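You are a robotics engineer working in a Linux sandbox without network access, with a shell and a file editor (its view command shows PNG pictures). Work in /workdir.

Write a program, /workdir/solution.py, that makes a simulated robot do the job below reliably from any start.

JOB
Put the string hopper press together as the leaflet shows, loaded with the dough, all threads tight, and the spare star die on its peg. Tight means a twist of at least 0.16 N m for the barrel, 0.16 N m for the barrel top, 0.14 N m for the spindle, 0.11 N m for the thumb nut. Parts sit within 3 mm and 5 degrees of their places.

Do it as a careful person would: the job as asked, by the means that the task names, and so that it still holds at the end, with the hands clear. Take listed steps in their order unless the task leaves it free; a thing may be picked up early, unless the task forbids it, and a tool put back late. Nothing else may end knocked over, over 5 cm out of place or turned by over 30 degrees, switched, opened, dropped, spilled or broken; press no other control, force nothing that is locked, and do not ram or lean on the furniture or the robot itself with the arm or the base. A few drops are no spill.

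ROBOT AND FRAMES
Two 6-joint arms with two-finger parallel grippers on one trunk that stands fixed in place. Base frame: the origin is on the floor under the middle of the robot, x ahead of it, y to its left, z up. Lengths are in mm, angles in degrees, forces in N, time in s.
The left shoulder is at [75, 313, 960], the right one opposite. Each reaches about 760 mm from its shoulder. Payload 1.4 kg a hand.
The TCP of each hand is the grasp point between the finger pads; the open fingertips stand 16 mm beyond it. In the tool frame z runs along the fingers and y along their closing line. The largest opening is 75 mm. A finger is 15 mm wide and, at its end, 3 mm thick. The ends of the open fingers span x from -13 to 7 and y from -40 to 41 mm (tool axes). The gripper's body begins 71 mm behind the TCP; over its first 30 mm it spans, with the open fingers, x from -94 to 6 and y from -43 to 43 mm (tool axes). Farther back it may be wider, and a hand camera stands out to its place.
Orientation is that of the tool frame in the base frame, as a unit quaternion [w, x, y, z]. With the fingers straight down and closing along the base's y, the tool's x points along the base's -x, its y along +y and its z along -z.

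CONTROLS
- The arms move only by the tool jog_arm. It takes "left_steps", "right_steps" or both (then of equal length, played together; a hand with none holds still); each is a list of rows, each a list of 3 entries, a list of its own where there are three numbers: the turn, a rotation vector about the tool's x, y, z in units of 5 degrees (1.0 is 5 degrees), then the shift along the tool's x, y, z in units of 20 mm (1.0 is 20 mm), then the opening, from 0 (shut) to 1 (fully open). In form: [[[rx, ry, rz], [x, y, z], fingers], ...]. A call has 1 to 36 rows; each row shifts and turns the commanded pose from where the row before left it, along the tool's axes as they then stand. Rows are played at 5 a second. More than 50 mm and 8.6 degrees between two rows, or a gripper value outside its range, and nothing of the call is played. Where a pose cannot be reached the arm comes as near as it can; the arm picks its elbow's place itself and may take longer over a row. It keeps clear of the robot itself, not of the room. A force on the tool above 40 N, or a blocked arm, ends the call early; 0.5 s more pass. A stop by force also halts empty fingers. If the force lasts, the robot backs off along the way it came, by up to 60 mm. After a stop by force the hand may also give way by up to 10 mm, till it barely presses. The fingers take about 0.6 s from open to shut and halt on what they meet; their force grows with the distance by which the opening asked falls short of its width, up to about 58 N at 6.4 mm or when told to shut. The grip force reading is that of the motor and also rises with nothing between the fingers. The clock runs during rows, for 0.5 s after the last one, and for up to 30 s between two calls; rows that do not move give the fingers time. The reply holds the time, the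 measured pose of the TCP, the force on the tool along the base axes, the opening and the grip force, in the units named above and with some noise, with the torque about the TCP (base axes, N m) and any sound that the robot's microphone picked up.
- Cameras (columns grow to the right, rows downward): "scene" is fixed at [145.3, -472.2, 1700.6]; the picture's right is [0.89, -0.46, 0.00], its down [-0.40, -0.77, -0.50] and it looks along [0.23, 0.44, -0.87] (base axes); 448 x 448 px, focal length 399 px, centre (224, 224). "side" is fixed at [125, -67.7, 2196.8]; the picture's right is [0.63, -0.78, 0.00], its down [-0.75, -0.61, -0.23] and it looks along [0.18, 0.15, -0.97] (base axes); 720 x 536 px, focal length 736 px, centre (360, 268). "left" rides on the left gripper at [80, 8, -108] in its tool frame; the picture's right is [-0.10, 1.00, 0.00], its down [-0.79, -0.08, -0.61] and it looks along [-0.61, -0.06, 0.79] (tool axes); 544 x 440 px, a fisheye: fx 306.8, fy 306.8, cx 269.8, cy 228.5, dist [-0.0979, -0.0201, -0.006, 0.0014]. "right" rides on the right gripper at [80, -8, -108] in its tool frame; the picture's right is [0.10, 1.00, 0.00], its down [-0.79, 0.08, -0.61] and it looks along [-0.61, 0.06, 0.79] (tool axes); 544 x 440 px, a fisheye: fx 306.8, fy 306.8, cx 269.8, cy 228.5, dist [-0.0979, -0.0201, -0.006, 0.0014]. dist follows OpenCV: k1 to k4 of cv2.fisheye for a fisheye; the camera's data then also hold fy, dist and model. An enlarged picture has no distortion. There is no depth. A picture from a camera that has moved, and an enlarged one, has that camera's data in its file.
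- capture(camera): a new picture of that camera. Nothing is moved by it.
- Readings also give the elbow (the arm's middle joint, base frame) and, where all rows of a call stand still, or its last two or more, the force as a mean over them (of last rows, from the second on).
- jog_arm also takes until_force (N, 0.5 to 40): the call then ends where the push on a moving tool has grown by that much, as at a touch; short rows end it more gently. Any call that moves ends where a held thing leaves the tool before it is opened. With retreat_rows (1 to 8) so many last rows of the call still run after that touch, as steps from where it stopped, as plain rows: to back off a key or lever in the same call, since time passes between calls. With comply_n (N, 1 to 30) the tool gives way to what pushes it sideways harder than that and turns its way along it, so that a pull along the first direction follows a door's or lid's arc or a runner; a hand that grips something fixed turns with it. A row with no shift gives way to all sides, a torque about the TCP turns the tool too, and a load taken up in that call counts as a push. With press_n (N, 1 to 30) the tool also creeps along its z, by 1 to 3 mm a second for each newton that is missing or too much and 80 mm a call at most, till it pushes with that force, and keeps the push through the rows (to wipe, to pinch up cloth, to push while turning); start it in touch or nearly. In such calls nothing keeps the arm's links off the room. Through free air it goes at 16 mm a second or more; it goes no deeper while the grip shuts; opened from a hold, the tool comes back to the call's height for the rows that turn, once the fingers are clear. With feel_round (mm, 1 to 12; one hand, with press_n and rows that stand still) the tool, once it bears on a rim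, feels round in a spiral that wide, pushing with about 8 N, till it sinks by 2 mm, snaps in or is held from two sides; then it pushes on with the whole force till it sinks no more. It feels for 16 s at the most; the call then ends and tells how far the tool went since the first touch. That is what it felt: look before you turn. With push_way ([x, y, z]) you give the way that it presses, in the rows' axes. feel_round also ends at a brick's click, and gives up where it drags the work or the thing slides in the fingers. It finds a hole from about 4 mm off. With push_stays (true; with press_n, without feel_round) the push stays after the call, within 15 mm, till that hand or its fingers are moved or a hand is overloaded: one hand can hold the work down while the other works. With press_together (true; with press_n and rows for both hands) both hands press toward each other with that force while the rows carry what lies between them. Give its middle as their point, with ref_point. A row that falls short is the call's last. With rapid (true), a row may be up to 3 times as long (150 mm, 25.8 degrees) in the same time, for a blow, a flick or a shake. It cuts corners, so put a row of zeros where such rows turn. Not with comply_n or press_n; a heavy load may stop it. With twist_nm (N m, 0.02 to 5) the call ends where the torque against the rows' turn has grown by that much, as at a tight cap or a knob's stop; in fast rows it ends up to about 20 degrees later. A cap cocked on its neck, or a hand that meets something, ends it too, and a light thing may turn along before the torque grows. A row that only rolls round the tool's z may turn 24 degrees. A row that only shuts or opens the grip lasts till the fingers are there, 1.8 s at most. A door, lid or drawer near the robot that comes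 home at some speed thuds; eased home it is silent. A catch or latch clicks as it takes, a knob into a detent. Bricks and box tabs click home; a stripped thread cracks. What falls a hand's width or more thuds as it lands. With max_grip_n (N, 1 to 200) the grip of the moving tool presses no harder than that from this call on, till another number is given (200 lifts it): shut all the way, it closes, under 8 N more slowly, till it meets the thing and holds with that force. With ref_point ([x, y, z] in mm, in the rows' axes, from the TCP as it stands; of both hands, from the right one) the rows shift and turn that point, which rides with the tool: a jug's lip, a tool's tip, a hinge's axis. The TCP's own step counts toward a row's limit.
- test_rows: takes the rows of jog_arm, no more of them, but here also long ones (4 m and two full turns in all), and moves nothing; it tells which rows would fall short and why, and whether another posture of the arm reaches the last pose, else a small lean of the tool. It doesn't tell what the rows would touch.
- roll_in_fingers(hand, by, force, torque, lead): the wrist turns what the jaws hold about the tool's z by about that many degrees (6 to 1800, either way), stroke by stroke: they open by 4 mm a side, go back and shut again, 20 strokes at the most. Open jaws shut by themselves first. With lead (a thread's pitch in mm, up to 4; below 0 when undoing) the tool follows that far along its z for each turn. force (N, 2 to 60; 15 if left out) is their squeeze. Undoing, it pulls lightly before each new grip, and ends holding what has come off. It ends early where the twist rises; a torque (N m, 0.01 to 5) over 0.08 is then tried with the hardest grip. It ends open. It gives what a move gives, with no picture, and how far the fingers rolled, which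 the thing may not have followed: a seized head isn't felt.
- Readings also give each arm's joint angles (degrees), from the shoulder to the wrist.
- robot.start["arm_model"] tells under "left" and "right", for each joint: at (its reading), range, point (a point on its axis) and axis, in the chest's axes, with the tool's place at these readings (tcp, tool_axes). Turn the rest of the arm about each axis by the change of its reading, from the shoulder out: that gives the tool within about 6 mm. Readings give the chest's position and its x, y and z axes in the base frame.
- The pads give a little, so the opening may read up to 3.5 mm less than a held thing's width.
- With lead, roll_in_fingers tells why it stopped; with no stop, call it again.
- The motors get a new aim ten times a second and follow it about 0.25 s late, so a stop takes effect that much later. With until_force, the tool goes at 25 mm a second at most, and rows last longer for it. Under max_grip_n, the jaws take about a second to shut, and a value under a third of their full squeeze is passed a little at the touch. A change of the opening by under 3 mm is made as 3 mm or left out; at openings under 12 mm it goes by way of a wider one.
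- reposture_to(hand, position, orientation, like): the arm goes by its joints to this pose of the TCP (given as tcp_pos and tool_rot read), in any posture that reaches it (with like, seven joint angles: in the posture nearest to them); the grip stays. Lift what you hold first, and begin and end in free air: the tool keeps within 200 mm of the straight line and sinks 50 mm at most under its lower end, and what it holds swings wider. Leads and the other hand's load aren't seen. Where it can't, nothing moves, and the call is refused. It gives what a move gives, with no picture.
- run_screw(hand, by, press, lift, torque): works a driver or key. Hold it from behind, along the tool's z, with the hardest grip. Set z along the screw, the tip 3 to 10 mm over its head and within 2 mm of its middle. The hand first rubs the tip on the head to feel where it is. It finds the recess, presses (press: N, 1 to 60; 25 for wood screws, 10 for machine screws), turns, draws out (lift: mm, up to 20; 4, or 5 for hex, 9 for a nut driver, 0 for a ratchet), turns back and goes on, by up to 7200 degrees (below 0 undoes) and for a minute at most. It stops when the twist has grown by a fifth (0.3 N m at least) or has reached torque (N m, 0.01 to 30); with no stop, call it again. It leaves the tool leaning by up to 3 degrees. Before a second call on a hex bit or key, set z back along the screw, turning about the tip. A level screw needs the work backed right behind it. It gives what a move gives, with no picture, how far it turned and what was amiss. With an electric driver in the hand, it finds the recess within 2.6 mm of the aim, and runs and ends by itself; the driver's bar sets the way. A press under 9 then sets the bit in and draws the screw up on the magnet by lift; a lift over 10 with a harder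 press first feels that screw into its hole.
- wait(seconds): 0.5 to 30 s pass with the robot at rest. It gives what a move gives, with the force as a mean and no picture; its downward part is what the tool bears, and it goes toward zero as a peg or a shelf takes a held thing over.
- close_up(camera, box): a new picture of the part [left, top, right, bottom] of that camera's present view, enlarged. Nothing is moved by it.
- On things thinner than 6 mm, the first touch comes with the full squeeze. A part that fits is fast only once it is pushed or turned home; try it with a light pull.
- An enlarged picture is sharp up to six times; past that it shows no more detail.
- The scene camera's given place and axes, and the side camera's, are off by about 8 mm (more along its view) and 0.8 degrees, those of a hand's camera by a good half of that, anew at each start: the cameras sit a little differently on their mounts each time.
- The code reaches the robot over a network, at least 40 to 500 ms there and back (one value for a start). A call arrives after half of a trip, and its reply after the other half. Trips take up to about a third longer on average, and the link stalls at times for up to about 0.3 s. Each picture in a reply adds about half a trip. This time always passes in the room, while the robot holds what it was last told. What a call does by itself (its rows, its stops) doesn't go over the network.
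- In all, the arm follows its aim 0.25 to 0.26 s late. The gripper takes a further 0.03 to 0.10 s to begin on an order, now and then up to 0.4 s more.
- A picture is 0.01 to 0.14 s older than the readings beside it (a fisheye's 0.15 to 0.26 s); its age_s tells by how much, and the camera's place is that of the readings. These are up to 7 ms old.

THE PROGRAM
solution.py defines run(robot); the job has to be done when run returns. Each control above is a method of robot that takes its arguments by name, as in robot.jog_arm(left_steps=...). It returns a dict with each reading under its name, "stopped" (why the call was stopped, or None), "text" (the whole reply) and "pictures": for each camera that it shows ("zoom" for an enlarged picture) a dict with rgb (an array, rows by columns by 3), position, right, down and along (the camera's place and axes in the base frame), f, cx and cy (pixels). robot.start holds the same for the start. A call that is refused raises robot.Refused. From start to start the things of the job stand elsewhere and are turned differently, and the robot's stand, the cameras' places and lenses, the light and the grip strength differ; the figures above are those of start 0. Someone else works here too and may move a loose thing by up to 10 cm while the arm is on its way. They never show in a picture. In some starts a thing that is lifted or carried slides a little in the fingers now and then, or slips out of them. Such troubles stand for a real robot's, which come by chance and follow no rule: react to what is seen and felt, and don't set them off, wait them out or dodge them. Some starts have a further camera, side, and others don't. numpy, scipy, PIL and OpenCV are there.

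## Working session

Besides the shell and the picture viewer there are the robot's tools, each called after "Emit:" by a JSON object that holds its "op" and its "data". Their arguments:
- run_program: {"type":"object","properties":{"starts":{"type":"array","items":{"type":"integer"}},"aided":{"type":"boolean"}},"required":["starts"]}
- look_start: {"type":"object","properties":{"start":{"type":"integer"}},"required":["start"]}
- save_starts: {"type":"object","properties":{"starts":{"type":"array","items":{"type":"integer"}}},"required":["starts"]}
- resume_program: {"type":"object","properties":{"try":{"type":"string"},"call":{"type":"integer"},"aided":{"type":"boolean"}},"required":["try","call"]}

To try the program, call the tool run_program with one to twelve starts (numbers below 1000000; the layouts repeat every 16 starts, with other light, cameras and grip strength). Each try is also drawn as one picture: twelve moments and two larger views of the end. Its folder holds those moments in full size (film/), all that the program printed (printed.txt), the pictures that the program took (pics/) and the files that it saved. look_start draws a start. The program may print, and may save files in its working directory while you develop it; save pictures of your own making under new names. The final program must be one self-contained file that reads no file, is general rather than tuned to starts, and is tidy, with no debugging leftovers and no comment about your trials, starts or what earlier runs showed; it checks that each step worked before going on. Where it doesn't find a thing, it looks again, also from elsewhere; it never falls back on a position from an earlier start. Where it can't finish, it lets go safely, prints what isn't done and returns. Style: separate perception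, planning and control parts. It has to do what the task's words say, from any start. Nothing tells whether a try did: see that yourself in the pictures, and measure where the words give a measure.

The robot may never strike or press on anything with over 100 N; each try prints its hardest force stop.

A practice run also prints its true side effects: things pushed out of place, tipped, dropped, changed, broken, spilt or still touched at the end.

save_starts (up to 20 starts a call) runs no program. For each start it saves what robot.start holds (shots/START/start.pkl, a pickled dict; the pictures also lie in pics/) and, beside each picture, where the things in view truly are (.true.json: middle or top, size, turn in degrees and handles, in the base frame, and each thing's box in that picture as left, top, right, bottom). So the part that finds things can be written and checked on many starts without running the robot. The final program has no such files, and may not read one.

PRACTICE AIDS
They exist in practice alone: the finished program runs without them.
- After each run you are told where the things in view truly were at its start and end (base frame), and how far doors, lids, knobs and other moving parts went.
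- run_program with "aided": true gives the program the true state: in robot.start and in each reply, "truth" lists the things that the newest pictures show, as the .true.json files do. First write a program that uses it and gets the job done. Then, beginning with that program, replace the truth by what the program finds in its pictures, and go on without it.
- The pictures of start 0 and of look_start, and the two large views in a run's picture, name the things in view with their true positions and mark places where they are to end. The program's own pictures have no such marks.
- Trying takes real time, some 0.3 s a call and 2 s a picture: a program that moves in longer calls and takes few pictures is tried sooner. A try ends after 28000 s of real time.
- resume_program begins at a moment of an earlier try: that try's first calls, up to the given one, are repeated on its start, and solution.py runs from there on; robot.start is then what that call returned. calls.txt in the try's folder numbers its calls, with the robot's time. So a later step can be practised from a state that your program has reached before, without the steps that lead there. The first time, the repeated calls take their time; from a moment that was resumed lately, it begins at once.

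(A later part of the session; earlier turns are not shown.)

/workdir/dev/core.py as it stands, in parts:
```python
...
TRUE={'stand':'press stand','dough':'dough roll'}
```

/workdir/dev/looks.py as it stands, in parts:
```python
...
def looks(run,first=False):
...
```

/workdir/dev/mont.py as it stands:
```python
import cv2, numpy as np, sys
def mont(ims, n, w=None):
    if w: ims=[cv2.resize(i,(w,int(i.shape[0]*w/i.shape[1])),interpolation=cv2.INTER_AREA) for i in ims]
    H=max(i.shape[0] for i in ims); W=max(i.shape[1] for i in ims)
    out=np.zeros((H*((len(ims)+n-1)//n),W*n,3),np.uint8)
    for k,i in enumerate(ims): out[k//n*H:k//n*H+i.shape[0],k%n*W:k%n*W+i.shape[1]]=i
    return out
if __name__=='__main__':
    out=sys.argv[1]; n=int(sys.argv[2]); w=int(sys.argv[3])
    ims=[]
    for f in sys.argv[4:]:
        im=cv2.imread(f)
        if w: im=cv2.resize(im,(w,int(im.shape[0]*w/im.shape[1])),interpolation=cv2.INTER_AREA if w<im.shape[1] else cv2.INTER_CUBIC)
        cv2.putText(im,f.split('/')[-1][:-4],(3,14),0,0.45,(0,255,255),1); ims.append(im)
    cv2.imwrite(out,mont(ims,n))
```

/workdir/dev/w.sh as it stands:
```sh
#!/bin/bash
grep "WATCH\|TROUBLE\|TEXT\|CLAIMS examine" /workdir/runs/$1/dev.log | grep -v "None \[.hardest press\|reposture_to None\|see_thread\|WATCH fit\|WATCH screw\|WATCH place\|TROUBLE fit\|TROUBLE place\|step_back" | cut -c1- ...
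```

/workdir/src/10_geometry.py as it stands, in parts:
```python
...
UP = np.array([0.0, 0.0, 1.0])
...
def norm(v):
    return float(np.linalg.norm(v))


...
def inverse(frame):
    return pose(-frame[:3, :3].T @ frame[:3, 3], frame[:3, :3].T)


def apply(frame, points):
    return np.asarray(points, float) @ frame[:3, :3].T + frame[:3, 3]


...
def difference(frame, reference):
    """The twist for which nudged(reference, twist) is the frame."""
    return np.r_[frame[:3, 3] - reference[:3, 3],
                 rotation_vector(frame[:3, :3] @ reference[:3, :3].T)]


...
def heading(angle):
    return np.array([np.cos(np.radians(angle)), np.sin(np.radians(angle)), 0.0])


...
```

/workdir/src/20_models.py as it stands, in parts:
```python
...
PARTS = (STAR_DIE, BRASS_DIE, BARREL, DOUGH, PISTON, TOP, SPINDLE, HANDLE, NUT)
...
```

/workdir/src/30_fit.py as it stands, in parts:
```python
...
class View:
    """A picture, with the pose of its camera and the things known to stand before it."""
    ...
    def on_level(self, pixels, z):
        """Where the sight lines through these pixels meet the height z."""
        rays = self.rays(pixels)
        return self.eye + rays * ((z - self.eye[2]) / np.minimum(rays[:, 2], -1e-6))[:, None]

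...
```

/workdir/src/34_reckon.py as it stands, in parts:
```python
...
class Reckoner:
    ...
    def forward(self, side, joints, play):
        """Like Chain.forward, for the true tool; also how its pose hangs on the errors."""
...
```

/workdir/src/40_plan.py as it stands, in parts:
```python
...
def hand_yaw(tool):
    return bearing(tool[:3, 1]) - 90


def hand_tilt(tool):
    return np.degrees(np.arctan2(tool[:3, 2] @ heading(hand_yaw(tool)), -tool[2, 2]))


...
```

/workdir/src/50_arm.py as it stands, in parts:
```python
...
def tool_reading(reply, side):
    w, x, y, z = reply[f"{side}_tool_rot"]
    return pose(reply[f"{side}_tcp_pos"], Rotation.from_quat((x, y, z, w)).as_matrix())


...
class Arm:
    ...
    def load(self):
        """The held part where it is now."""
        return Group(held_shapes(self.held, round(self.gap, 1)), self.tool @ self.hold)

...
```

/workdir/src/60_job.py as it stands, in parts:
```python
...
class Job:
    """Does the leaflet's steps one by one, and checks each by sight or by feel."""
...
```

View /workdir/runs/062_start36/film/04_164s.png

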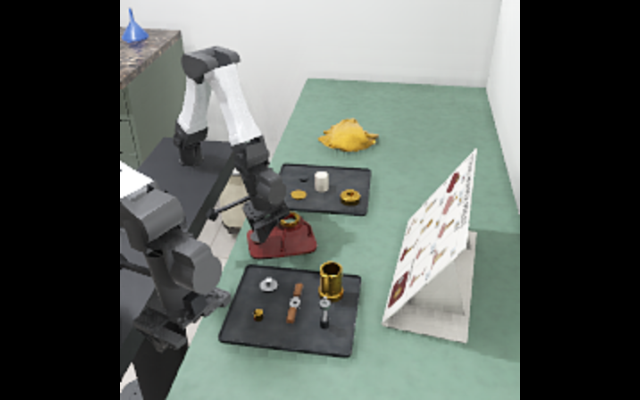

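```bash
cd /workdir && cat > dev/t26.py <<'E'
import json,glob,numpy as np
np.set_printoptions(precision=2,suppress=True,linewidth=170)
R=[]
for f in sorted(glob.glob('/workdir/runs/0[56]*/raw.log')):
    prev={}
    for l in open(f):
        r=json.loads(l)
        j=np.array(r[7]);
        if r[2].startswith('relax') and r[1] in prev:
            R.append((f.split('/')[-2],r[1],j,j-prev[r[1]],r[0]))
        prev[r[1]]=j
J=np.array([r[2] for r in R]);M=np.array([r[3] for r in R])
for lo in range(20,150,10):
    m=(J[:,2]>=lo)&(J[:,2]<lo+10)&np.array([r[0]!='062_start36' for r in R])
    if m.sum(): print(lo,m.sum(),'mean',M[m].mean(0),'sd',M[m].std(0))
for name in sorted({r[0] for r in R}):
    for s in('left','right'):
        m=np.array([r[0]==name and r[1]==s for r in R])&(J[:,2]>118)
        if m.sum()>8: print(name,s,m.sum(),'j',J[m].mean(0).round(),'mean',M[m].mean(0))
E
python3 dev/t26.py
```

```text
20 2 mean [-0.09 -0.15  0.28 -0.23 -0.06 -0.01] sd [0.04 0.09 0.31 0.05 0.06 0.01]
30 61 mean [-0.04  0.04  0.01 -0.04 -0.    0.  ] sd [0.07 0.21 0.41 0.26 0.05 0.06]
40 213 mean [-0.01  0.   -0.04  0.02  0.    0.01] sd [0.07 0.11 0.26 0.24 0.06 0.07]
50 471 mean [-0.01 -0.    0.01  0.04  0.01 -0.  ] sd [0.07 0.07 0.19 0.21 0.06 0.05]
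60 741 mean [-0.01 -0.01 -0.    0.02  0.   -0.  ] sd [0.06 0.05 0.13 0.19 0.07 0.05]
70 599 mean [ 0.01 -0.01  0.02  0.01  0.01  0.01] sd [0.06 0.05 0.08 0.12 0.06 0.05]
80 552 mean [-0.   -0.01  0.01 -0.01 -0.01  0.  ] sd [0.06 0.05 0.05 0.11 0.06 0.05]
90 306 mean [-0.01  0.    0.01 -0.01 -0.02  0.01] sd [0.06 0.05 0.06 0.11 0.07 0.05]
100 410 mean [-0.03 -0.09  0.12 -0.01 -0.02 -0.01] sd [0.08 0.16 0.19 0.1  0.07 0.08]
110 151 mean [-0.01 -0.04  0.07 -0.02 -0.01 -0.01] sd [0.09 0.15 0.15 0.11 0.08 0.07]
120 83 mean [-0.01  0.02 -0.   -0.02  0.01 -0.01] sd [0.07 0.04 0.03 0.15 0.08 0.05]
130 40 mean [-0.02  0.01  0.    0.01 -0.   -0.02] sd [0.07 0.04 0.03 0.06 0.05 0.05]
140 42 mean [0.   0.01 0.   0.02 0.01 0.  ] sd [0.07 0.04 0.02 0.05 0.07 0.04]
054_start20 left 12 j [ 18.  12. 126.  24.  95.   1.] mean [-0.02  0.03  0.   -0.04 -0.02 -0.  ]
055_start33 left 10 j [ 15.  21. 128.  20.  87. -14.] mean [0.05 0.01 0.   0.01 0.06 0.02]
060_start35 right 28 j [ 12.  31. 129. -11.  95.   1.] mean [-0.01 -0.   -0.    0.01  0.02 -0.02]
062_start36 left 73 j [ 32.  23. 129.  17. 100.  61.] mean [-0.21  0.33 -0.6  -0.05 -0.26  0.06]
062_start49 left 14 j [ 18.  23. 127.  21.  86. -17.] mean [ 0.    0.   -0.01  0.05  0.01  0.01]
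062_start49 right 9 j [ 19.  19. 133.  14.  83. -21.] mean [-0.03  0.03  0.01  0.01 -0.03 -0.  ]
062_start54 left 21 j [ 11.  22. 134.  -7.  86.  14.] mean [ 0.01  0.01 -0.01 -0.07  0.01 -0.  ]
```

```bash
cd /workdir && sed -n '/^\[353\]/,/^\[420\]/p' runs/062_start54/dev.log | grep -v "fit fit_hold\|fit fix_hand" | sed 's/ gap.*f \[/ f [/; s/ m \[.*//' | cut -c1-170 | head -48; grep "^\[\(150\|360\|500\)," runs/062_start54/raw.log | cut -c1-120
```

```text
[353] r LOOK t498 tip [406.8 112.7 869.4] lag [-0.12  0.97 -0.53 -0.19 -0.36 -0.43] mv [-0.01  0.   -0.01 -0.01  0.   -0.  ] f [-6.8 -4.5 -3.7]
[353] WATCH bring barrel  off [-2. -2.] z 98 yaw -115 tilt 1 stand [395. 104.] 105 100.03911281361258
[354] r follow<slide t500 tip [406.9 114.3 858.4] lag [-0.06  0.64  1.05 -1.58  0.13 -0.41] mv [ 0.1   1.01  0.42 -1.08  0.05  0.  ] f [ 2.6  1.5 -0.9]
[355] r settle<line_up t502 tip [406.9 114.1 857.6] lag [ 0.04 -0.07 -0.05 -0.92  0.6  -0.06] mv [-0.04  0.07  0.05 -0.05 -0.08  0.06] f [-3.3 -3.2 -3.7]
[356] r settle<line_up t503 tip [407.  115.9 857.9] lag [-0.13 -0.01 -0.13 -0.68  0.54 -0.15] mv [ 0.17 -0.05  0.09 -0.45  0.12  0.09] f [-6.3 -6.4 -4.4]
[357] r settle<line_up t504 tip [408.8 114.5 858.4] lag [ 0.07 -0.02 -0.02 -0.76  0.83 -0.07] mv [-0.2   0.01 -0.11  0.1  -0.01 -0.08] f [-1.  -1.2 -3.4]
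[358] r relax<settle t505 tip [407.3 113.6 857.9] lag [-0.06 -0.03  0.01 -0.44 -0.02 -0.01] mv [ 0.06  0.02 -0.02  0.41  0.02  0.01] f [-3.8 -2.8 -3.8]
[359] r settle<line_up t506 tip [408.4 115.2 858.5] lag [-0.04  0.14 -0.24 -0.37  0.02 -0.08] mv [ 0.04 -0.14  0.24 -0.68 -0.02  0.08] f [ 2.3  1.6 -2.1]
[360] r settle<line_up t508 tip [409.2 114.8 858.7] lag [ 0.06  0.09 -0.1  -0.69  0.47 -0.09] mv [-0.1   0.05 -0.14  0.07 -0.01  0.02] f [-1.1 -0.8 -4. ]
[361] r settle<line_up t509 tip [408.  115.7 858.6] lag [-0.09  0.09 -0.11 -0.74 -0.02 -0.16] mv [ 0.16 -0.01  0.01  0.02  0.02  0.07] f [-0.9 -1.1 -4. ]
[362] r settle<line_up t510 tip [410.2 114.9 859.3] lag [ 0.09  0.02  0.13 -0.94  0.62 -0.09] mv [-0.19  0.07 -0.24  0.04 -0.01 -0.07] f [ 2.5  2.4 -3.4]
[363] r settle<line_up t511 tip [408.9 116.1 860.4] lag [-0.05 -0.04  0.5  -1.22 -0.37 -0.09] mv [ 0.14  0.06 -0.37  0.34 -0.11 -0.  ] f [-4.8 -3.7 -3.2]
[364] r settle<line_up t513 tip [409.  114.9 859.8] lag [-0.01  0.19 -0.02 -0.18  0.34 -0.1 ] mv [-0.03 -0.23  0.52 -0.25  0.18  0.01] f [ 3.6  2.3 -1.7]
[365] r settle<line_up t514 tip [409.  115.2 859.9] lag [-0.01  0.04  0.26 -0.77  0.06 -0.16] mv [-0.    0.15 -0.29  0.17 -0.06  0.06] f [-1.5 -1.4 -3.7]
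[366] r settle<line_up t515 tip [408.8 115.  859.9] lag [-0.01  0.14  0.07 -0.46  0.06 -0.16] mv [-0.   -0.11  0.19 -0.1  -0.    0.  ] f [ 3.3  1.  -2.4]
[367] r relax<settle t516 tip [408.  114.  859.3] lag [ 0.01 -0.11  0.15 -0.46  0.    0.06] mv [-0.01  0.11 -0.16  0.43  0.   -0.06] f [-1.1 -0.7 -4. ]
[369] r LOOK t518 tip [408.  114.  859.4] lag [ 0.01 -0.1   0.16 -0.47  0.    0.06] mv [-0.   -0.01 -0.    0.01 -0.    0.  ] f [-0.5 -0.4 -3.5]
[371] r LOOK t520 tip [408.  114.  859.4] lag [ 0.01 -0.1   0.16 -0.47  0.    0.06] mv [0. 0. 0. 0. 0. 0.] f [-0.2 -0.5 -3.2]
[373] r LOOK t521 tip [408.  114.  859.4] lag [ 0.01 -0.1   0.16 -0.47  0.    0.06] mv [0. 0. 0. 0. 0. 0.] f [-0.5 -0.2 -3.2]
[374] r settle<line_up t523 tip [409.6 115.2 859.4] lag [-0.02  0.79  0.15 -0.66 -0.08 -0.05] mv [ 0.02  0.11 -0.15 -0.25  0.07  0.06] f [-2.6 -2.5 -2.9]
[375] r settle<line_up t524 tip [409.6 115.4 859. ] lag [-0.02  1.12 -0.02 -0.51 -0.06 -0.08] mv [ 0.01 -0.04  0.17 -0.21 -0.02  0.03] f [-0.3 -0.4 -1.3]
[376] r settle<line_up t525 tip [409.9 115.  858.6] lag [ 0.02  1.21 -0.04 -0.5  -0.08 -0.06] mv [-0.05  0.04  0.02 -0.01  0.01 -0.02] f [ 0.1 -0.4 -0.6]
[377] r relax<settle t526 tip [409.9 114.3 858.9] lag [ 0.07  0.04 -0.   -0.15  0.08 -0.01] mv [-0.07 -0.04  0.    0.14 -0.08  0.01] f [-3.6 -2.1 -4.5]
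[378] r settle<line_up t527 tip [409.2 114.7 859. ] lag [-0.08 -0.    0.03 -0.68 -0.55 -0.08] mv [ 0.08  0.   -0.03  0.05  0.01  0.08] f [-0.4 -0.3 -3.5]
[379] r settle<line_up t529 tip [409.9 114.3 859.1] lag [ 0.01 -0.04  0.12 -0.87  0.02 -0.05] mv [-0.09  0.04 -0.09  0.06 -0.02 -0.04] f [-1.3 -1.4 -4. ]
[380] r settle<line_up t530 tip [409.2 115.2 859.4] lag [-0.1  -0.08  0.26 -0.99 -0.52 -0.1 ] mv [ 0.11  0.04 -0.13  0.06 -0.02  0.06] f [-4.2 -3.4 -3.9]
[381] r settle<line_up t531 tip [409.9 114.4 859.1] lag [ 0.   -0.1   0.23 -1.04 -0.03 -0.11] mv [-0.1   0.01  0.03 -0.    0.03  0.01] f [-3.  -1.9 -3.6]
[382] r settle<line_up t532 tip [410.  116.3 859.9] lag [-0.1   0.03  0.05 -0.69 -0.41 -0.11] mv [ 0.1  -0.13  0.18 -0.5  -0.11  0.  ] f [-2.6 -2.8 -3.2]
[383] r relax<settle t533 tip [409.5 114.8 859.6] lag [ 0.08 -0.02  0.04 -0.38 -0.01 -0.22] mv [-0.08  0.02 -0.04  0.36  0.01  0.22] f [ 3.9  3.8 -2.5]
[385] r LOOK t535 tip [409.1 115.1 859.4] lag [ 0.03 -0.04  0.03 -0.38  0.   -0.24] mv [ 0.05  0.02  0.01 -0.01 -0.01  0.01] f [-0.4 -0.3 -3.3]
[387] r LOOK t537 tip [409.2 115.1 859.4] lag [ 0.04 -0.04  0.04 -0.37 -0.   -0.23] mv [-0.01  0.   -0.01 -0.01  0.   -0.  ] f [-0.6 -0.3 -3.3]
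[389] r LOOK t538 tip [409.2 115.1 859.4] lag [ 0.04 -0.04  0.04 -0.37 -0.   -0.23] mv [0. 0. 0. 0. 0. 0.] f [-0.4 -0.2 -3.2]
[390] r settle<line_up t540 tip [409.3 115.3 859.4] lag [ 0.01  0.84 -0.01 -0.56  0.   -0.1 ] mv [-0.01  0.01  0.01 -0.09 -0.    0.1 ] f [ 0.  -0.4 -2.3]
[391] r settle<line_up t541 tip [409.4 115.6 859.3] lag [-0.02  1.08 -0.08 -0.61 -0.02 -0.08] mv [ 0.03 -0.02  0.07 -0.13  0.02 -0.02] f [ 1.1  0.1 -0.7]
[392] r settle<line_up t542 tip [409.9 115.4 858.6] lag [ 0.04  1.18 -0.08 -0.73 -0.01 -0.07] mv [-0.06  0.09  0.01 -0.09 -0.01 -0.01] f [-0.7 -1.3 -0.6]
[393] r settle<line_up t544 tip [408.9 114.9 855.9] lag [-0.03  1.09 -0.   -0.24 -0.1  -0.1 ] mv [ 0.07  0.32 -0.09  0.2   0.09  0.03] f [-3.1 -1.5 -2.3]
[394] r relax<settle t545 tip [408.2 113.7 855.8] lag [ 0.07  0.03 -0.06 -0.32  0.11  0.01] mv [-0.07 -0.04  0.06  0.29 -0.1  -0.01] f [-3.5 -2.8 -4.5]
[395] r settle<line_up t546 tip [408.5 113.8 855.7] lag [ 0.02 -0.09  0.14 -0.92  0.   -0.09] mv [-0.02  0.09 -0.14  0.04  0.    0.09] f [-5.5 -4.6 -4.1]
[396] r settle<line_up t547 tip [408.6 113.8 856. ] lag [ 0.02 -0.06  0.14 -0.96 -0.01 -0.09] mv [ 0.   -0.03  0.01 -0.02  0.    0.  ] f [-3.7 -2.3 -3.3]
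[397] r settle<line_up t548 tip [408.8 114.5 856.2] lag [-0.01  0.02  0.01 -0.85  0.02 -0.08] mv [ 0.03 -0.08  0.13 -0.25 -0.02 -0.  ] f [-0.7  0.1 -3.4]
[398] r settle<line_up t550 tip [409.  114.5 856.2] lag [-0.01 -0.05  0.14 -1.17 -0.03 -0.11] mv [ 0.    0.07 -0.13  0.06  0.04  0.03] f [-4.3 -1.8 -3.4]
[399] r settle<line_up t551 tip [409.1 114.7 856.4] lag [-0.   -0.05  0.15 -1.2   0.01 -0.11] mv [-0.01 -0.   -0.01 -0.02 -0.03 -0.  ] f [-4.  -2.5 -3.9]
[400] r settle<line_up t552 tip [408.9 115.3 857.2] lag [-0.06  0.02  0.2  -1.31  0.   -0.09] mv [ 0.06 -0.07 -0.05 -0.02  0.01 -0.02] f [ 3.1  3.5 -1.6]
[401] r settle<line_up t553 tip [410.4 115.7 857.2] lag [-0.05  0.12 -0.01 -0.88  0.23 -0.1 ] mv [-0.02 -0.09  0.21 -0.49  0.2   0.02] f [ 1.8  0.9 -2.4]
[402] r settle<line_up t555 tip [407.8 113.7 857.1] lag [-0.09  0.04  0.29 -0.68 -0.02 -0.07] mv [ 0.04  0.07 -0.3   1.05  0.02 -0.04] f [ 9.6  7.1 -1. ]
[403] r relax<settle t556 tip [407.7 112.9 856.8] lag [ 0.05 -0.11  0.18 -0.33  0.01 -0.02] mv [-0.05  0.11 -0.18  0.31 -0.01  0.02] f [-0.5 -1.  -3.1]
[405] r LOOK t557 tip [407.7 112.9 856.8] lag [ 0.05 -0.11  0.18 -0.33  0.01 -0.02] mv [0. 0. 0. 0. 0. 0.] f [ 0.4  0.  -3. ]
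[407] r LOOK t559 tip [407.7 112.9 856.8] lag [ 0.05 -0.11  0.18 -0.33  0.01 -0.02] mv [0. 0. 0. 0. 0. 0.] f [ 0.4 -0.  -2.6]
[150, "right", "settle<line_up", [43.6, 42.6, 0.0, 74.7, 38.1, 68.7, -26.6], [398.0, 79.3, 864.6], [0.181, -0.585, 0.763
[360, "right", "settle<line_up", [41.4, 51.6, 0.0, 56.7, 57.5, 59.1, -48.9], [403.1, 78.6, 870.5], [-0.137, 0.701, -0.65
[500, "right", "settle<line_up", [41.4, 52.0, 0.0, 56.8, 57.7, 58.7, -49.2], [401.1, 78.0, 866.7], [-0.131, 0.702, -0.65
```

```bash
cd /workdir && python3 - <<'E'
import cv2,numpy as np
a=cv2.imread('runs/062_start36/film/05_227s.png')[100:330,130:390]
b=cv2.imread('runs/062_start36/film/07_482s.png')[100:330,130:390]
s=cv2.imread('start0/pics/000_side.png')
top=np.hstack([cv2.resize(x,None,fx=2.2,fy=2.2,interpolation=cv2.INTER_CUBIC) for x in (a,b)])
s=cv2.resize(s,(top.shape[1],int(s.shape[0]*top.shape[1]/s.shape[1])))
cv2.imwrite('/tmp/m.jpg',np.vstack([top,s[s.shape[0]//5:]]))
E
```

```text
(no output)
```

View /tmp/m.jpg

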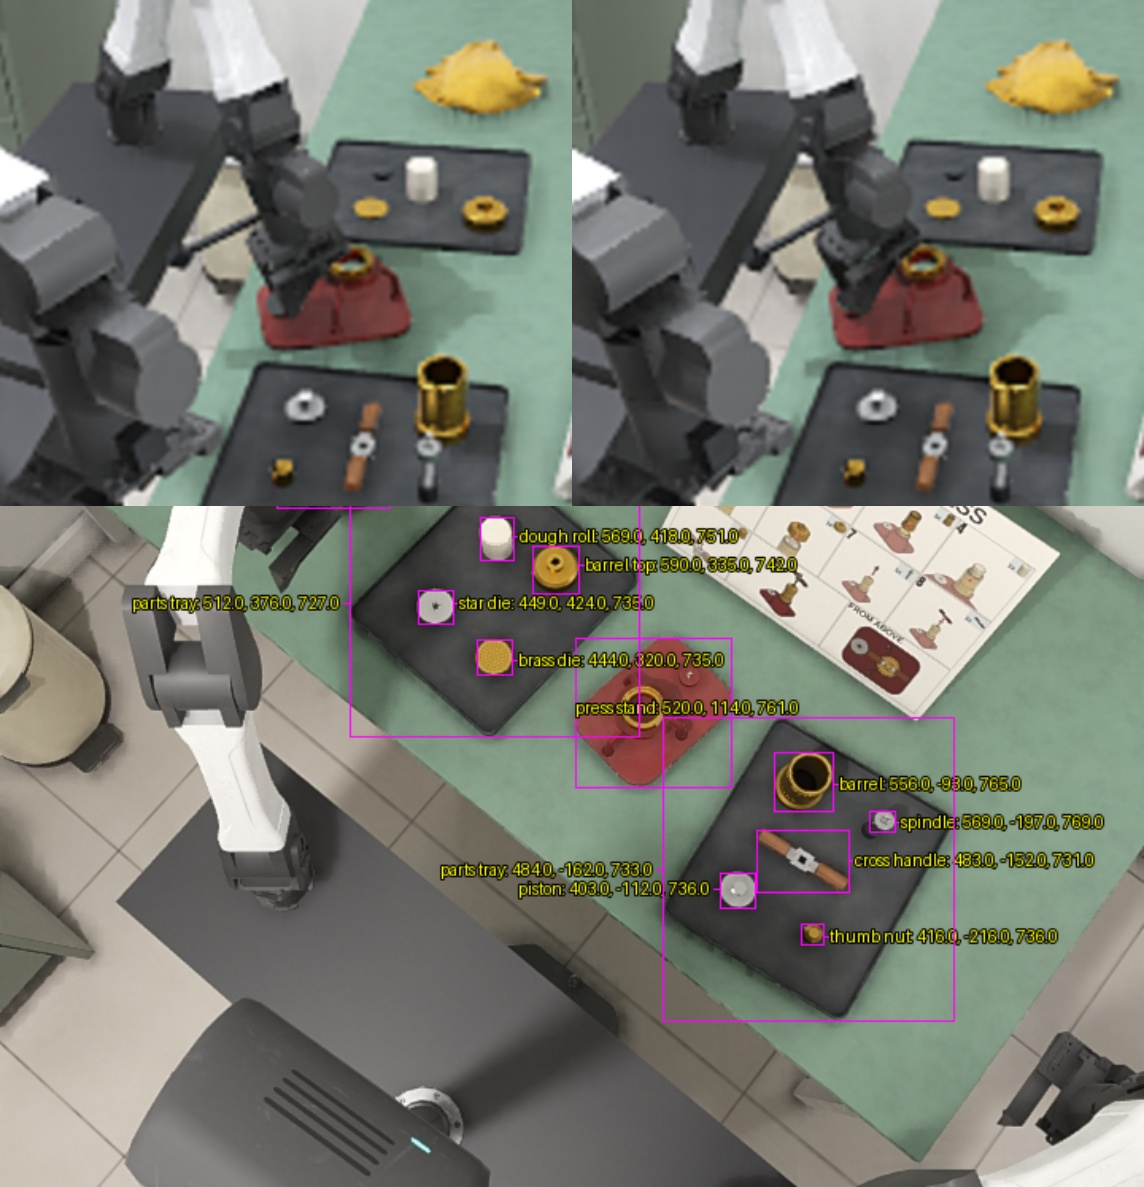

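```bash
cd /workdir/dev && cat > t27.py <<'E'
from core import *
import json
d=pickle.load(open(sorted(glob.glob('/workdir/runs/062_start36/cp*'))[0],'rb'))
class R: start=d['start']
job=Job(R);a=job.arms['left'];print(a.chain.points[:2],d['start']['chest position'],d['start']['chest axes'])
j=json.load(open('/workdir/start0/pics/000_side.json'));print({k:j[k] for k in j if k!='rgb'})
j['rgb']=cv2.imread('/workdir/start0/pics/000_side.png')[...,::-1];v=View(j);H=j['rgb'].shape[0];k=1144/720
px=np.array([[290,763],[118,901],[790,1180],[500,945]])-[0,506];px=px/k+[0,int(H*k)//5/k]
for z in (880,893,906): print(z,v.on_level(px,z).round())
# camera place in the contact
r=job.world.reckoner;r.errors,r.covariance,r.stand=d['rk']
for n in (96,98,109,118,300,400):
    for l in open('/workdir/runs/062_start36/raw.log'):
        q=json.loads(l)
        if q[0]==n: jj=np.array(q[7]);print(n,'read eye',apply(a.chain.forward(jj)[0],a.given_eye).round(),'est eye',apply(a.forward(jj)[0],a.given_eye).round())
E
head -12 core.py; python3 t27.py
```

```text
import glob,os,sys,pickle,json,time
_d=os.path.dirname(os.path.abspath(__file__))
for _f in sorted(glob.glob(_d+'/../src/*.py')): exec(compile(open(_f).read(),_f,'exec'))
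np.set_printoptions(precision=2,suppress=True,linewidth=170)
from mont import mont
def overlay(view,bodies,scale=1,flip=True):
    im=cv2.resize(view.rgb[...,::-1],None,fx=scale,fy=scale,interpolation=cv2.INTER_CUBIC)
    for b in bodies:
        o=Outline(view,b,[x for x in [*view.screens,*bodies] if x is not b])
        if len(o)<1: continue
        _,px,n=o.place();way,w=o.offsets(3)
        for p,a,b in zip(px,way,w):
[[ 60.1 300.  919. ]
 [ 79.6 295.4 959.9]] [0.1, 0.0, 959.9] [[1.0, -0.0002, 0.0], [0.0002, 1.0, 0.0], [0.0, 0.0, 1.0]]
{'position': [125.0, -67.7, 2196.8], 'right': [0.6314, -0.7754, 0.0], 'down': [-0.754, -0.6139, -0.2338], 'along': [0.1813, 0.1476, -0.9723], 'f': 736.3, 'cx': 360.0, 'cy': 268.0, 'age_s': 0.075}
880 [[ 163.  383.  880.]
 [ -77.  425.  880.]
 [ 162. -339.  880.]
 [ 157.   61.  880.]]
893 [[ 163.  379.  893.]
 [ -75.  421.  893.]
 [ 161. -336.  893.]
 [ 156.   59.  893.]]
906 [[ 162.  374.  906.]
 [ -73.  416.  906.]
 [ 161. -333.  906.]
 [ 156.   58.  906.]]
96 read eye [182. 108. 860.] est eye [177. 116. 858.]
98 read eye [183. 105. 854.] est eye [178. 113. 852.]
109 read eye [204.  43. 852.] est eye [202.  53. 848.]
118 read eye [205.  42. 853.] est eye [203.  52. 849.]
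300 read eye [203.  41. 850.] est eye [201.  51. 845.]
400 read eye [197.  53. 848.] est eye [195.  63. 844.]
```

```bash
cd /workdir/dev && cat > t28.py <<'E'
from core import *
for name,ns in (('062_start54',(5,60,141,150,360,500,960)),('055_start35',(172,240)),('062_start40',(150,500,800)),('062_start48',(150,500,800))):
    d=pickle.load(open(sorted(glob.glob(f'/workdir/runs/{name}/cp*'))[0],'rb'))
    class R: start=d['start']
    job=Job(R);rows=[json.loads(l) for l in open(f'/workdir/runs/{name}/raw.log')]
    for n in ns:
        q=min(rows,key=lambda q:abs(q[0]-n));a=job.arms[q[1]];j=np.array(q[3])[a.chain.used]
        t=tool_reading({q[1]+'_tcp_pos':q[4],q[1]+'_tool_rot':q[5]},q[1])
        print(name,n,q[1][0],'read-model',difference(t,a.chain.forward(j)[0]),'fused-read',np.array(q[7])-j,'eye %.1f'%norm(apply(t,a.given_eye)-apply(a.chain.forward(np.array(q[7]))[0],a.given_eye)))
print(d['start']['arm_model']['right'])
E
python3 t28.py; grep -c "LOOK" ../runs/062*/dev.log
```

```text
062_start54 5 l read-model [ 0.13  0.21  0.33  0.04 -0.05  0.19] fused-read [-0.03 -0.04 -0.01  0.01  0.02  0.05] eye 0.3
062_start54 60 l read-model [-0.09  0.53 -0.19  0.01  0.03 -0.09] fused-read [-0.05  0.01  0.03  0.02  0.01 -0.05] eye 0.2
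062_start54 141 r read-model [ 0.11  0.31  0.3   0.04 -0.07  0.06] fused-read [ 0.02 -0.02 -0.02 -0.01 -0.01 -0.01] eye 0.1
062_start54 150 r read-model [ 0.39 -0.36  0.41  0.07 -0.04  0.05] fused-read [-0.05 -0.05  0.    0.02 -0.   -0.03] eye 0.2
062_start54 360 r read-model [ 0.14  0.22  0.17  0.08 -0.06 -0.03] fused-read [ 0.01 -0.   -0.02 -0.03 -0.01  0.  ] eye 0.1
062_start54 500 r read-model [ 0.15  0.08 -0.01  0.03  0.04  0.02] fused-read [-0.01  0.01 -0.02 -0.02 -0.01 -0.  ] eye 0.1
062_start54 960 l read-model [0.28 0.35 0.01 0.08 0.04 0.08] fused-read [-0.05  0.01 -0.01  0.01  0.03 -0.01] eye 0.1
055_start35 172 r read-model [-0.14  0.17  0.19 -0.06 -0.01 -0.04] fused-read [ 0.02 -0.02 -0.01  0.01  0.01  0.02] eye 0.2
055_start35 240 r read-model [ 0.03  0.27  0.14 -0.01 -0.03 -0.02] fused-read [ 0.02 -0.   -0.02 -0.02  0.    0.01] eye 0.1
062_start40 150 l read-model [-0.14  0.16 -0.17  0.07  0.   -0.05] fused-read [ 0.    0.01  0.02  0.01  0.02 -0.02] eye 0.0
062_start40 500 l read-model [-0.09 -0.24  0.49  0.01 -0.09 -0.05] fused-read [ 0.03 -0.05 -0.02  0.01  0.01 -0.  ] eye 0.1
062_start40 800 r read-model [-0.07  0.28  0.13 -0.06  0.01  0.  ] fused-read [ 0.03  0.   -0.02 -0.01  0.   -0.  ] eye 0.2
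062_start48 150 r read-model [ 0.33  0.15 -0.    0.08  0.01  0.08] fused-read [ 0.04  0.03 -0.02 -0.02 -0.03 -0.01] eye 0.2
062_start48 500 l read-model [-0.3  -0.01 -0.25  0.06  0.09  0.03] fused-read [ 0.02  0.02  0.03  0.03 -0.01  0.01] eye 0.1
062_start48 800 r read-model [-0.17  0.2   0.19 -0.02 -0.06  0.07] fused-read [ 0.03 -0.01 -0.01 -0.    0.   -0.02] eye 0.1
{'at': [-31.05, 24.64, 0.0, 81.57, 72.92, 90.7, -30.93], 'range': [[-148.0, 173.0], [-88.0, 118.0], [0.0, 0.0], [2.0, 175.0], [-88.0, 88.0], [2.0, 178.0], [-118.0, 118.0]], 'point': [[60.0, -300.0, -40.9], [77.1, -310.3, 0.0], [77.1, -310.3, 0.0], [171.4, -367.1, 240.0], [387.3, -497.1, 229.2], [422.1, -518.0, 155.8], [388.5, -498.3, 119.9]], 'axis': [[0.0, 0.0, 1.0], [0.5158, 0.8567, 0.0], [0.0, 0.0, 0.0], [0.5158, 0.8567, 0.0], [0.5158, 0.8567, 0.0], [-0.8566, 0.5158, -0.015], [0.0066, -0.0182, -0.9998]], 'slides': [False, False, False, False, False, False, False], 'tcp': [345.4, -500.6, -11.4], 'tool_axes': [[-1.0, 0.0021, -0.0066], [0.0022, 0.9998, -0.0182], [0.0066, -0.0182, -0.9998]]}
../runs/062_start36/dev.log:10
../runs/062_start40/dev.log:13
../runs/062_start41/dev.log:2
../runs/062_start43/dev.log:0
../runs/062_start48/dev.log:0
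../runs/062_start49/dev.log:6
../runs/062_start54/dev.log:62
../runs/062_start58/dev.log:70
```

```bash
cd /workdir/dev && cat > t29.py <<'E'
from core import *
name='062_start54'
d=pickle.load(open(sorted(glob.glob(f'/workdir/runs/{name}/cp*'))[0],'rb'))
class R: start=d['start']
job=Job(R);rows={q[0]:q for q in map(json.loads,open(f'/workdir/runs/{name}/raw.log'))}
f=open(f'/workdir/runs/{name}/looks.pkl','rb');seen=set()
while True:
    try: r=pickle.load(f)
    except EOFError: break
    if r['n'] in seen or not r['n']: continue
    seen.add(r['n'])
    if r['n'] in (353,373,389,407) or len(seen)%25==0:
        q=rows[max(k for k in rows if k<=r['n'] and rows[k][1]==r['side'])];a=job.arms[q[1]];t=a.chain.forward(np.array(q[7]))[0]
        print(r['n'],q[1][0],np.array(q[7]).round(),apply(inverse(t),r['position'])-a.given_eye,round(r['f']))
print(job.arms['right'].given_eye,job.arms['left'].given_eye)
E
python3 t29.py
```

```text
91 l [37. 54. 73. 46. 87.  2.] [-0.21  0.33  0.24] 886
243 r [ 44.  42.  75.  37.  71. -23.] [1.52 1.28 0.03] 569
353 r [ 41.  51.  56.  59.  59. -49.] [ 1.73  1.87 -0.61] 357
373 r [ 41.  52.  56.  58.  59. -49.] [ 1.69  1.9  -0.55] 585
389 r [ 41.  52.  56.  58.  59. -48.] [ 2.01  1.78 -0.64] 580
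535 r [ 41.  53.  56.  59.  59. -49.] [ 1.79  1.71 -0.86] 633
949 l [38. 60. 57. 20. 88.  2.] [-0.31  0.24  0.16] 532
1128 l [31. 17. 87. 71. 93. 34.] [-0.16 -0.08 -0.05] 1004
1255 l [-5. 70. 49. 65. 88. 48.] [ 0.07 -0.36  0.07] 780
1394 l [-15.  27.  71.  75.  88.  -0.] [-0.28 -0.36  0.34] 307
1639 r [  7.  52.  85.  46.  49. -80.] [ 1.68  1.6  -0.61] 673
[  79.67   -9.58 -107.93] [  79.34    7.71 -108.33]
```

```bash
cd /workdir && for s in 40 48; do dev/w.sh 062_start$s 150 | sed -n '/confirm spindle/,/confirm cross/p'; done; grep -n "sink<enter" runs/062_start48/dev.log | sed -n '13,50p' | sed 's/ gap.*f \[/ f [/; s/ m \[.*//; s/ lag \[[^]]*\]//' | awk 'NR%2==1' | cut -c1-140
```

```text
[716] WATCH confirm spindle est z 162.0 off [ 1. -0.] z 162 yaw -77 tilt 0 stand [418.  34.] 12 
[733] WATCH take cross handle  off [  51. -232.] z 19 yaw -107 tilt 1 stand [418.  34.] 12 
[736] WATCH bring cross handle  off [2. 2.] z 265 yaw -173 tilt 1 stand [418.  34.] 12 19.500000048859825
[802] TROUBLE put_in cross handle the cross handle does not go in ([421.0, 36.0, 972.0], [964.0, 980.0], -169.0, 1)
[807] WATCH bring cross handle  off [-0.  1.] z 264 yaw -173 tilt 0 stand [418.  34.] 12 19.441628422602168
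[848] WATCH put_in cross handle  off [ 1. -0.] z 236 yaw -170 tilt 0 stand [418.  34.] 12 
[851] WATCH confirm cross handle est z 234.0 off [ 1. -0.] z 234 yaw -169 tilt 0 stand [418.  34.] 12 
[529] WATCH confirm spindle est z 162.0 off [-0. -0.] z 162 yaw 178 tilt 0 stand [378.  77.] 172 
[545] WATCH take cross handle  off [ 103. -230.] z 19 yaw 105 tilt 1 stand [378.  77.] 172 
[548] WATCH bring cross handle  off [-0. -0.] z 264 yaw 90 tilt 1 stand [378.  77.] 172 81.50000022831397
[625] TROUBLE put_in cross handle the cross handle does not go in ([379.0, 79.0, 971.0], [963.0, 979.0], -107.0, 1)
[630] WATCH bring cross handle  off [1. 3.] z 266 yaw 89 tilt 1 stand [378.  77.] 172 81.51892851330616
[797] TROUBLE put_in cross handle the cross handle does not go in ([380.0, 79.0, 969.0], [961.0, 977.0], -107.0, 2)
[812] WATCH put_back cross handle  off [ 107. -230.] z 4 yaw 104 tilt 0 stand [378.  77.] 172 
[825] WATCH take cross handle  off [ 105. -230.] z 18 yaw 105 tilt 0 stand [378.  77.] 172 
[828] WATCH bring cross handle  off [-0. -2.] z 261 yaw 179 tilt 1 stand [378.  77.] 172 351.5189152536136
[855] WATCH put_in cross handle  off [-0. -0.] z 232 yaw 179 tilt 2 stand [378.  77.] 172 
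[858] WATCH confirm cross handle est z 234.0 off [-0. -0.] z 234 yaw 179 tilt 0 stand [378.  77.] 172 
836:[587] r sink<enter t1085 tip [373.7  82.9 966.7] mv [-0.   -0.21 -0.11 -0.06 -0.09  0.02] f [ 0.3  0.6 -2.3]
856:[604] r sink<enter t1104 tip [372.5  82.1 965.7] mv [-0.07 -0.09 -0.24  0.06 -0.    0.02] f [-0.8 -0.8 -2.9]
865:[611] r sink<enter t1114 tip [372.6  83.3 967.1] mv [-0.04 -0.05 -0.39  0.24 -0.02  0.01] f [-1.1 -0.6 -2.8]
881:[625] r sink<enter t1130 tip [372.9  82.5 968.5] mv [-0.03 -0.03 -0.73  0.38 -0.01  0.02] f [-2.1 -1.8 -3. ]
930:[664] r sink<enter t1173 tip [372.7  81.3 964.1] mv [-0.03  1.19 -0.39  0.22  0.02  0.01] f [-4.5 -3.8 -0.2]
947:[679] r sink<enter t1191 tip [372.   81.6 964.3] mv [ 0.02  1.13 -0.42  0.18  0.01 -0.  ] f [-2.7 -2.6  0.7]
967:[696] r sink<enter t1210 tip [371.5  81.1 964.2] mv [-0.05  0.63 -0.06  0.03 -0.06 -0.  ] f [-6.9 -5.7 -0.8]
993:[719] r sink<enter t1235 tip [371.7  81.3 964.6] mv [-0.01  0.49 -0.18  0.13 -0.08  0.07] f [-5.3 -4.7 -0.1]
1028:[750] r sink<enter t1268 tip [372.6  82.4 965.1] mv [-0.07  0.45 -0.02 -0.38 -0.23  0.  ] f [-5.4 -4.1  0.8]
1077:[795] r sink<enter t1315 tip [373.   82.1 965.4] mv [-0.02  0.49 -0.22  0.02 -0.12  0.05] f [-3.5 -2.5  2.1]
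1140:[841] l sink<enter t1389 tip [372.6  80.3 970.4] mv [-0.1   2.03  0.09 -0.03 -0.17  0.01] f [-1.4  1.6 -0.2]
1152:[850] l sink<enter t1400 tip [373.2  80.6 970.5] mv [-0.06 -0.76 -0.07  0.1  -0.    0.01] f [ 1.9 -2.6  0.1]
1205:[887] r sink<enter t1455 tip [371.7  79.7 982.3] mv [0.03 0.74 0.1  0.01 0.08 0.  ] f [-0.1 -0.6  1.8]
```

```bash
cd /workdir/dev && cat > t30.py <<'E'
from core import *
import collections
KINDS={k.name:k for k in PARTS};TRUE={'dough':'dough roll'}
S=collections.defaultdict(list)
for path in sorted(glob.glob('/workdir/runs/0[56][2345]_*/looks.pkl')):
    if path.split('/')[-2][:3] not in('054','055','062'): continue
    f=open(path,'rb');L={};last=None
    while True:
        try: r=pickle.load(f)
        except EOFError: break
        L[r['n']]=r;last=r
    per=collections.defaultdict(list)
    for r in L.values():
        if not r['held'] or 'press stand' not in r['truth']: continue
        k=KINDS[r['held']];t=r['truth'].get(TRUE.get(k.name,k.name));s=r['truth']['press stand']
        body=r['tool']@r['hold'];seat=apply(r['stand'],(*k.seat[:2],0))
        if not t or norm((body[:3,3]-seat)[:2])>6 or abs(body[2,3]-seat[2]-k.mouth)>12: continue
        ring=np.array(s['centre'][:2])+(25+k.seat[0])*heading(s['yaw'])[:2]
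        e=(np.array(t['centre'][:2])-ring)-(apply(body,UP*k.height/2)-seat)[:2];y=hand_yaw(r['tool'])
        per[k.name,r['side'][0],int(round(hand_tilt(r['tool'])/5)*5),int(round(y/30))].append([e@heading(y)[:2],e@heading(y+90)[:2]])
    for key,v in per.items():
        if len(v)>=2: S[key[0]].append((path.split('/')[-2][4:],key[1],key[2],len(v),np.mean(v,0)))
for k,v in S.items():
    a=np.array([x[-1] for x in v]);print(k,len(v),'mean',a.mean(0),'sd',a.std(0))
    if k in('barrel','cross handle'): print('   ',*['%s%s t%d n%d %.1f %.1f;'%(x[0][5:],*x[1:4],*x[4]) for x in v])
E
python3 t30.py
```

```text
star die 18 mean [ 0.15 -0.13] sd [0.46 0.53]
barrel 24 mean [-0.65  0.06] sd [0.36 0.31]
    20l t30 n3 -0.2 0.7; 24r t30 n11 -1.3 -0.2; 27l t35 n4 -0.4 0.1; 42r t10 n5 -0.9 0.1; 33r t10 n4 -0.3 -0.2; 34r t15 n3 -0.5 -0.4; 35r t30 n18 -0.9 0.1; 35r t30 n6 -0.9 0.2; 37r t10 n5 -0.8 -0.3; 38r t35 n17 -0.6 0.4; 38r t35 n2 -0.5 0.2; 39r t20 n2 0.0 0.1; 40r t20 n13 -0.9 -0.4; 40r t20 n6 -1.2 -0.3; 41r t10 n4 -0.3 -0.4; 43l t35 n4 -0.9 -0.0; 48r t20 n3 -1.4 0.2; 49r t10 n2 -0.4 0.4; 54r t35 n19 -0.6 0.1; 54r t35 n6 -0.6 0.4; 54r t35 n28 -0.6 -0.1; 54r t35 n3 -0.3 -0.2; 54l t45 n4 -0.1 0.6; 58r t10 n4 -1.0 0.3;
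dough 16 mean [-0.17  0.12] sd [0.73 0.38]
piston 15 mean [1.14 0.14] sd [0.39 0.37]
barrel top 15 mean [0.03 0.08] sd [0.49 0.29]
spindle 15 mean [-0.08  0.05] sd [0.47 0.28]
cross handle 19 mean [-0.1  -0.07] sd [0.58 0.36]
    20l t20 n3 -0.1 -0.1; 24r t40 n5 -0.6 0.1; 27l t35 n3 1.3 -0.4; 33r t10 n3 -0.5 0.5; 34r t30 n3 -0.7 -0.0; 34r t35 n3 -0.4 -0.8; 37r t15 n6 0.0 -0.1; 38r t35 n5 0.2 -0.7; 39r t15 n4 -0.8 0.5; 40r t35 n26 1.0 0.2; 40r t35 n2 0.5 -0.1; 41r t25 n6 0.1 -0.3; 43l t35 n4 -0.7 0.4; 48r t30 n30 -0.0 0.3; 48r t30 n6 0.2 -0.0; 48l t40 n7 -0.1 -0.5; 49r t15 n4 -0.5 0.2; 54r t40 n3 0.3 -0.1; 58r t10 n3 -0.8 -0.3;
thumb nut 15 mean [0.11 0.01] sd [0.49 0.41]
brass die 12 mean [-0.05  0.11] sd [0.37 0.3 ]
```

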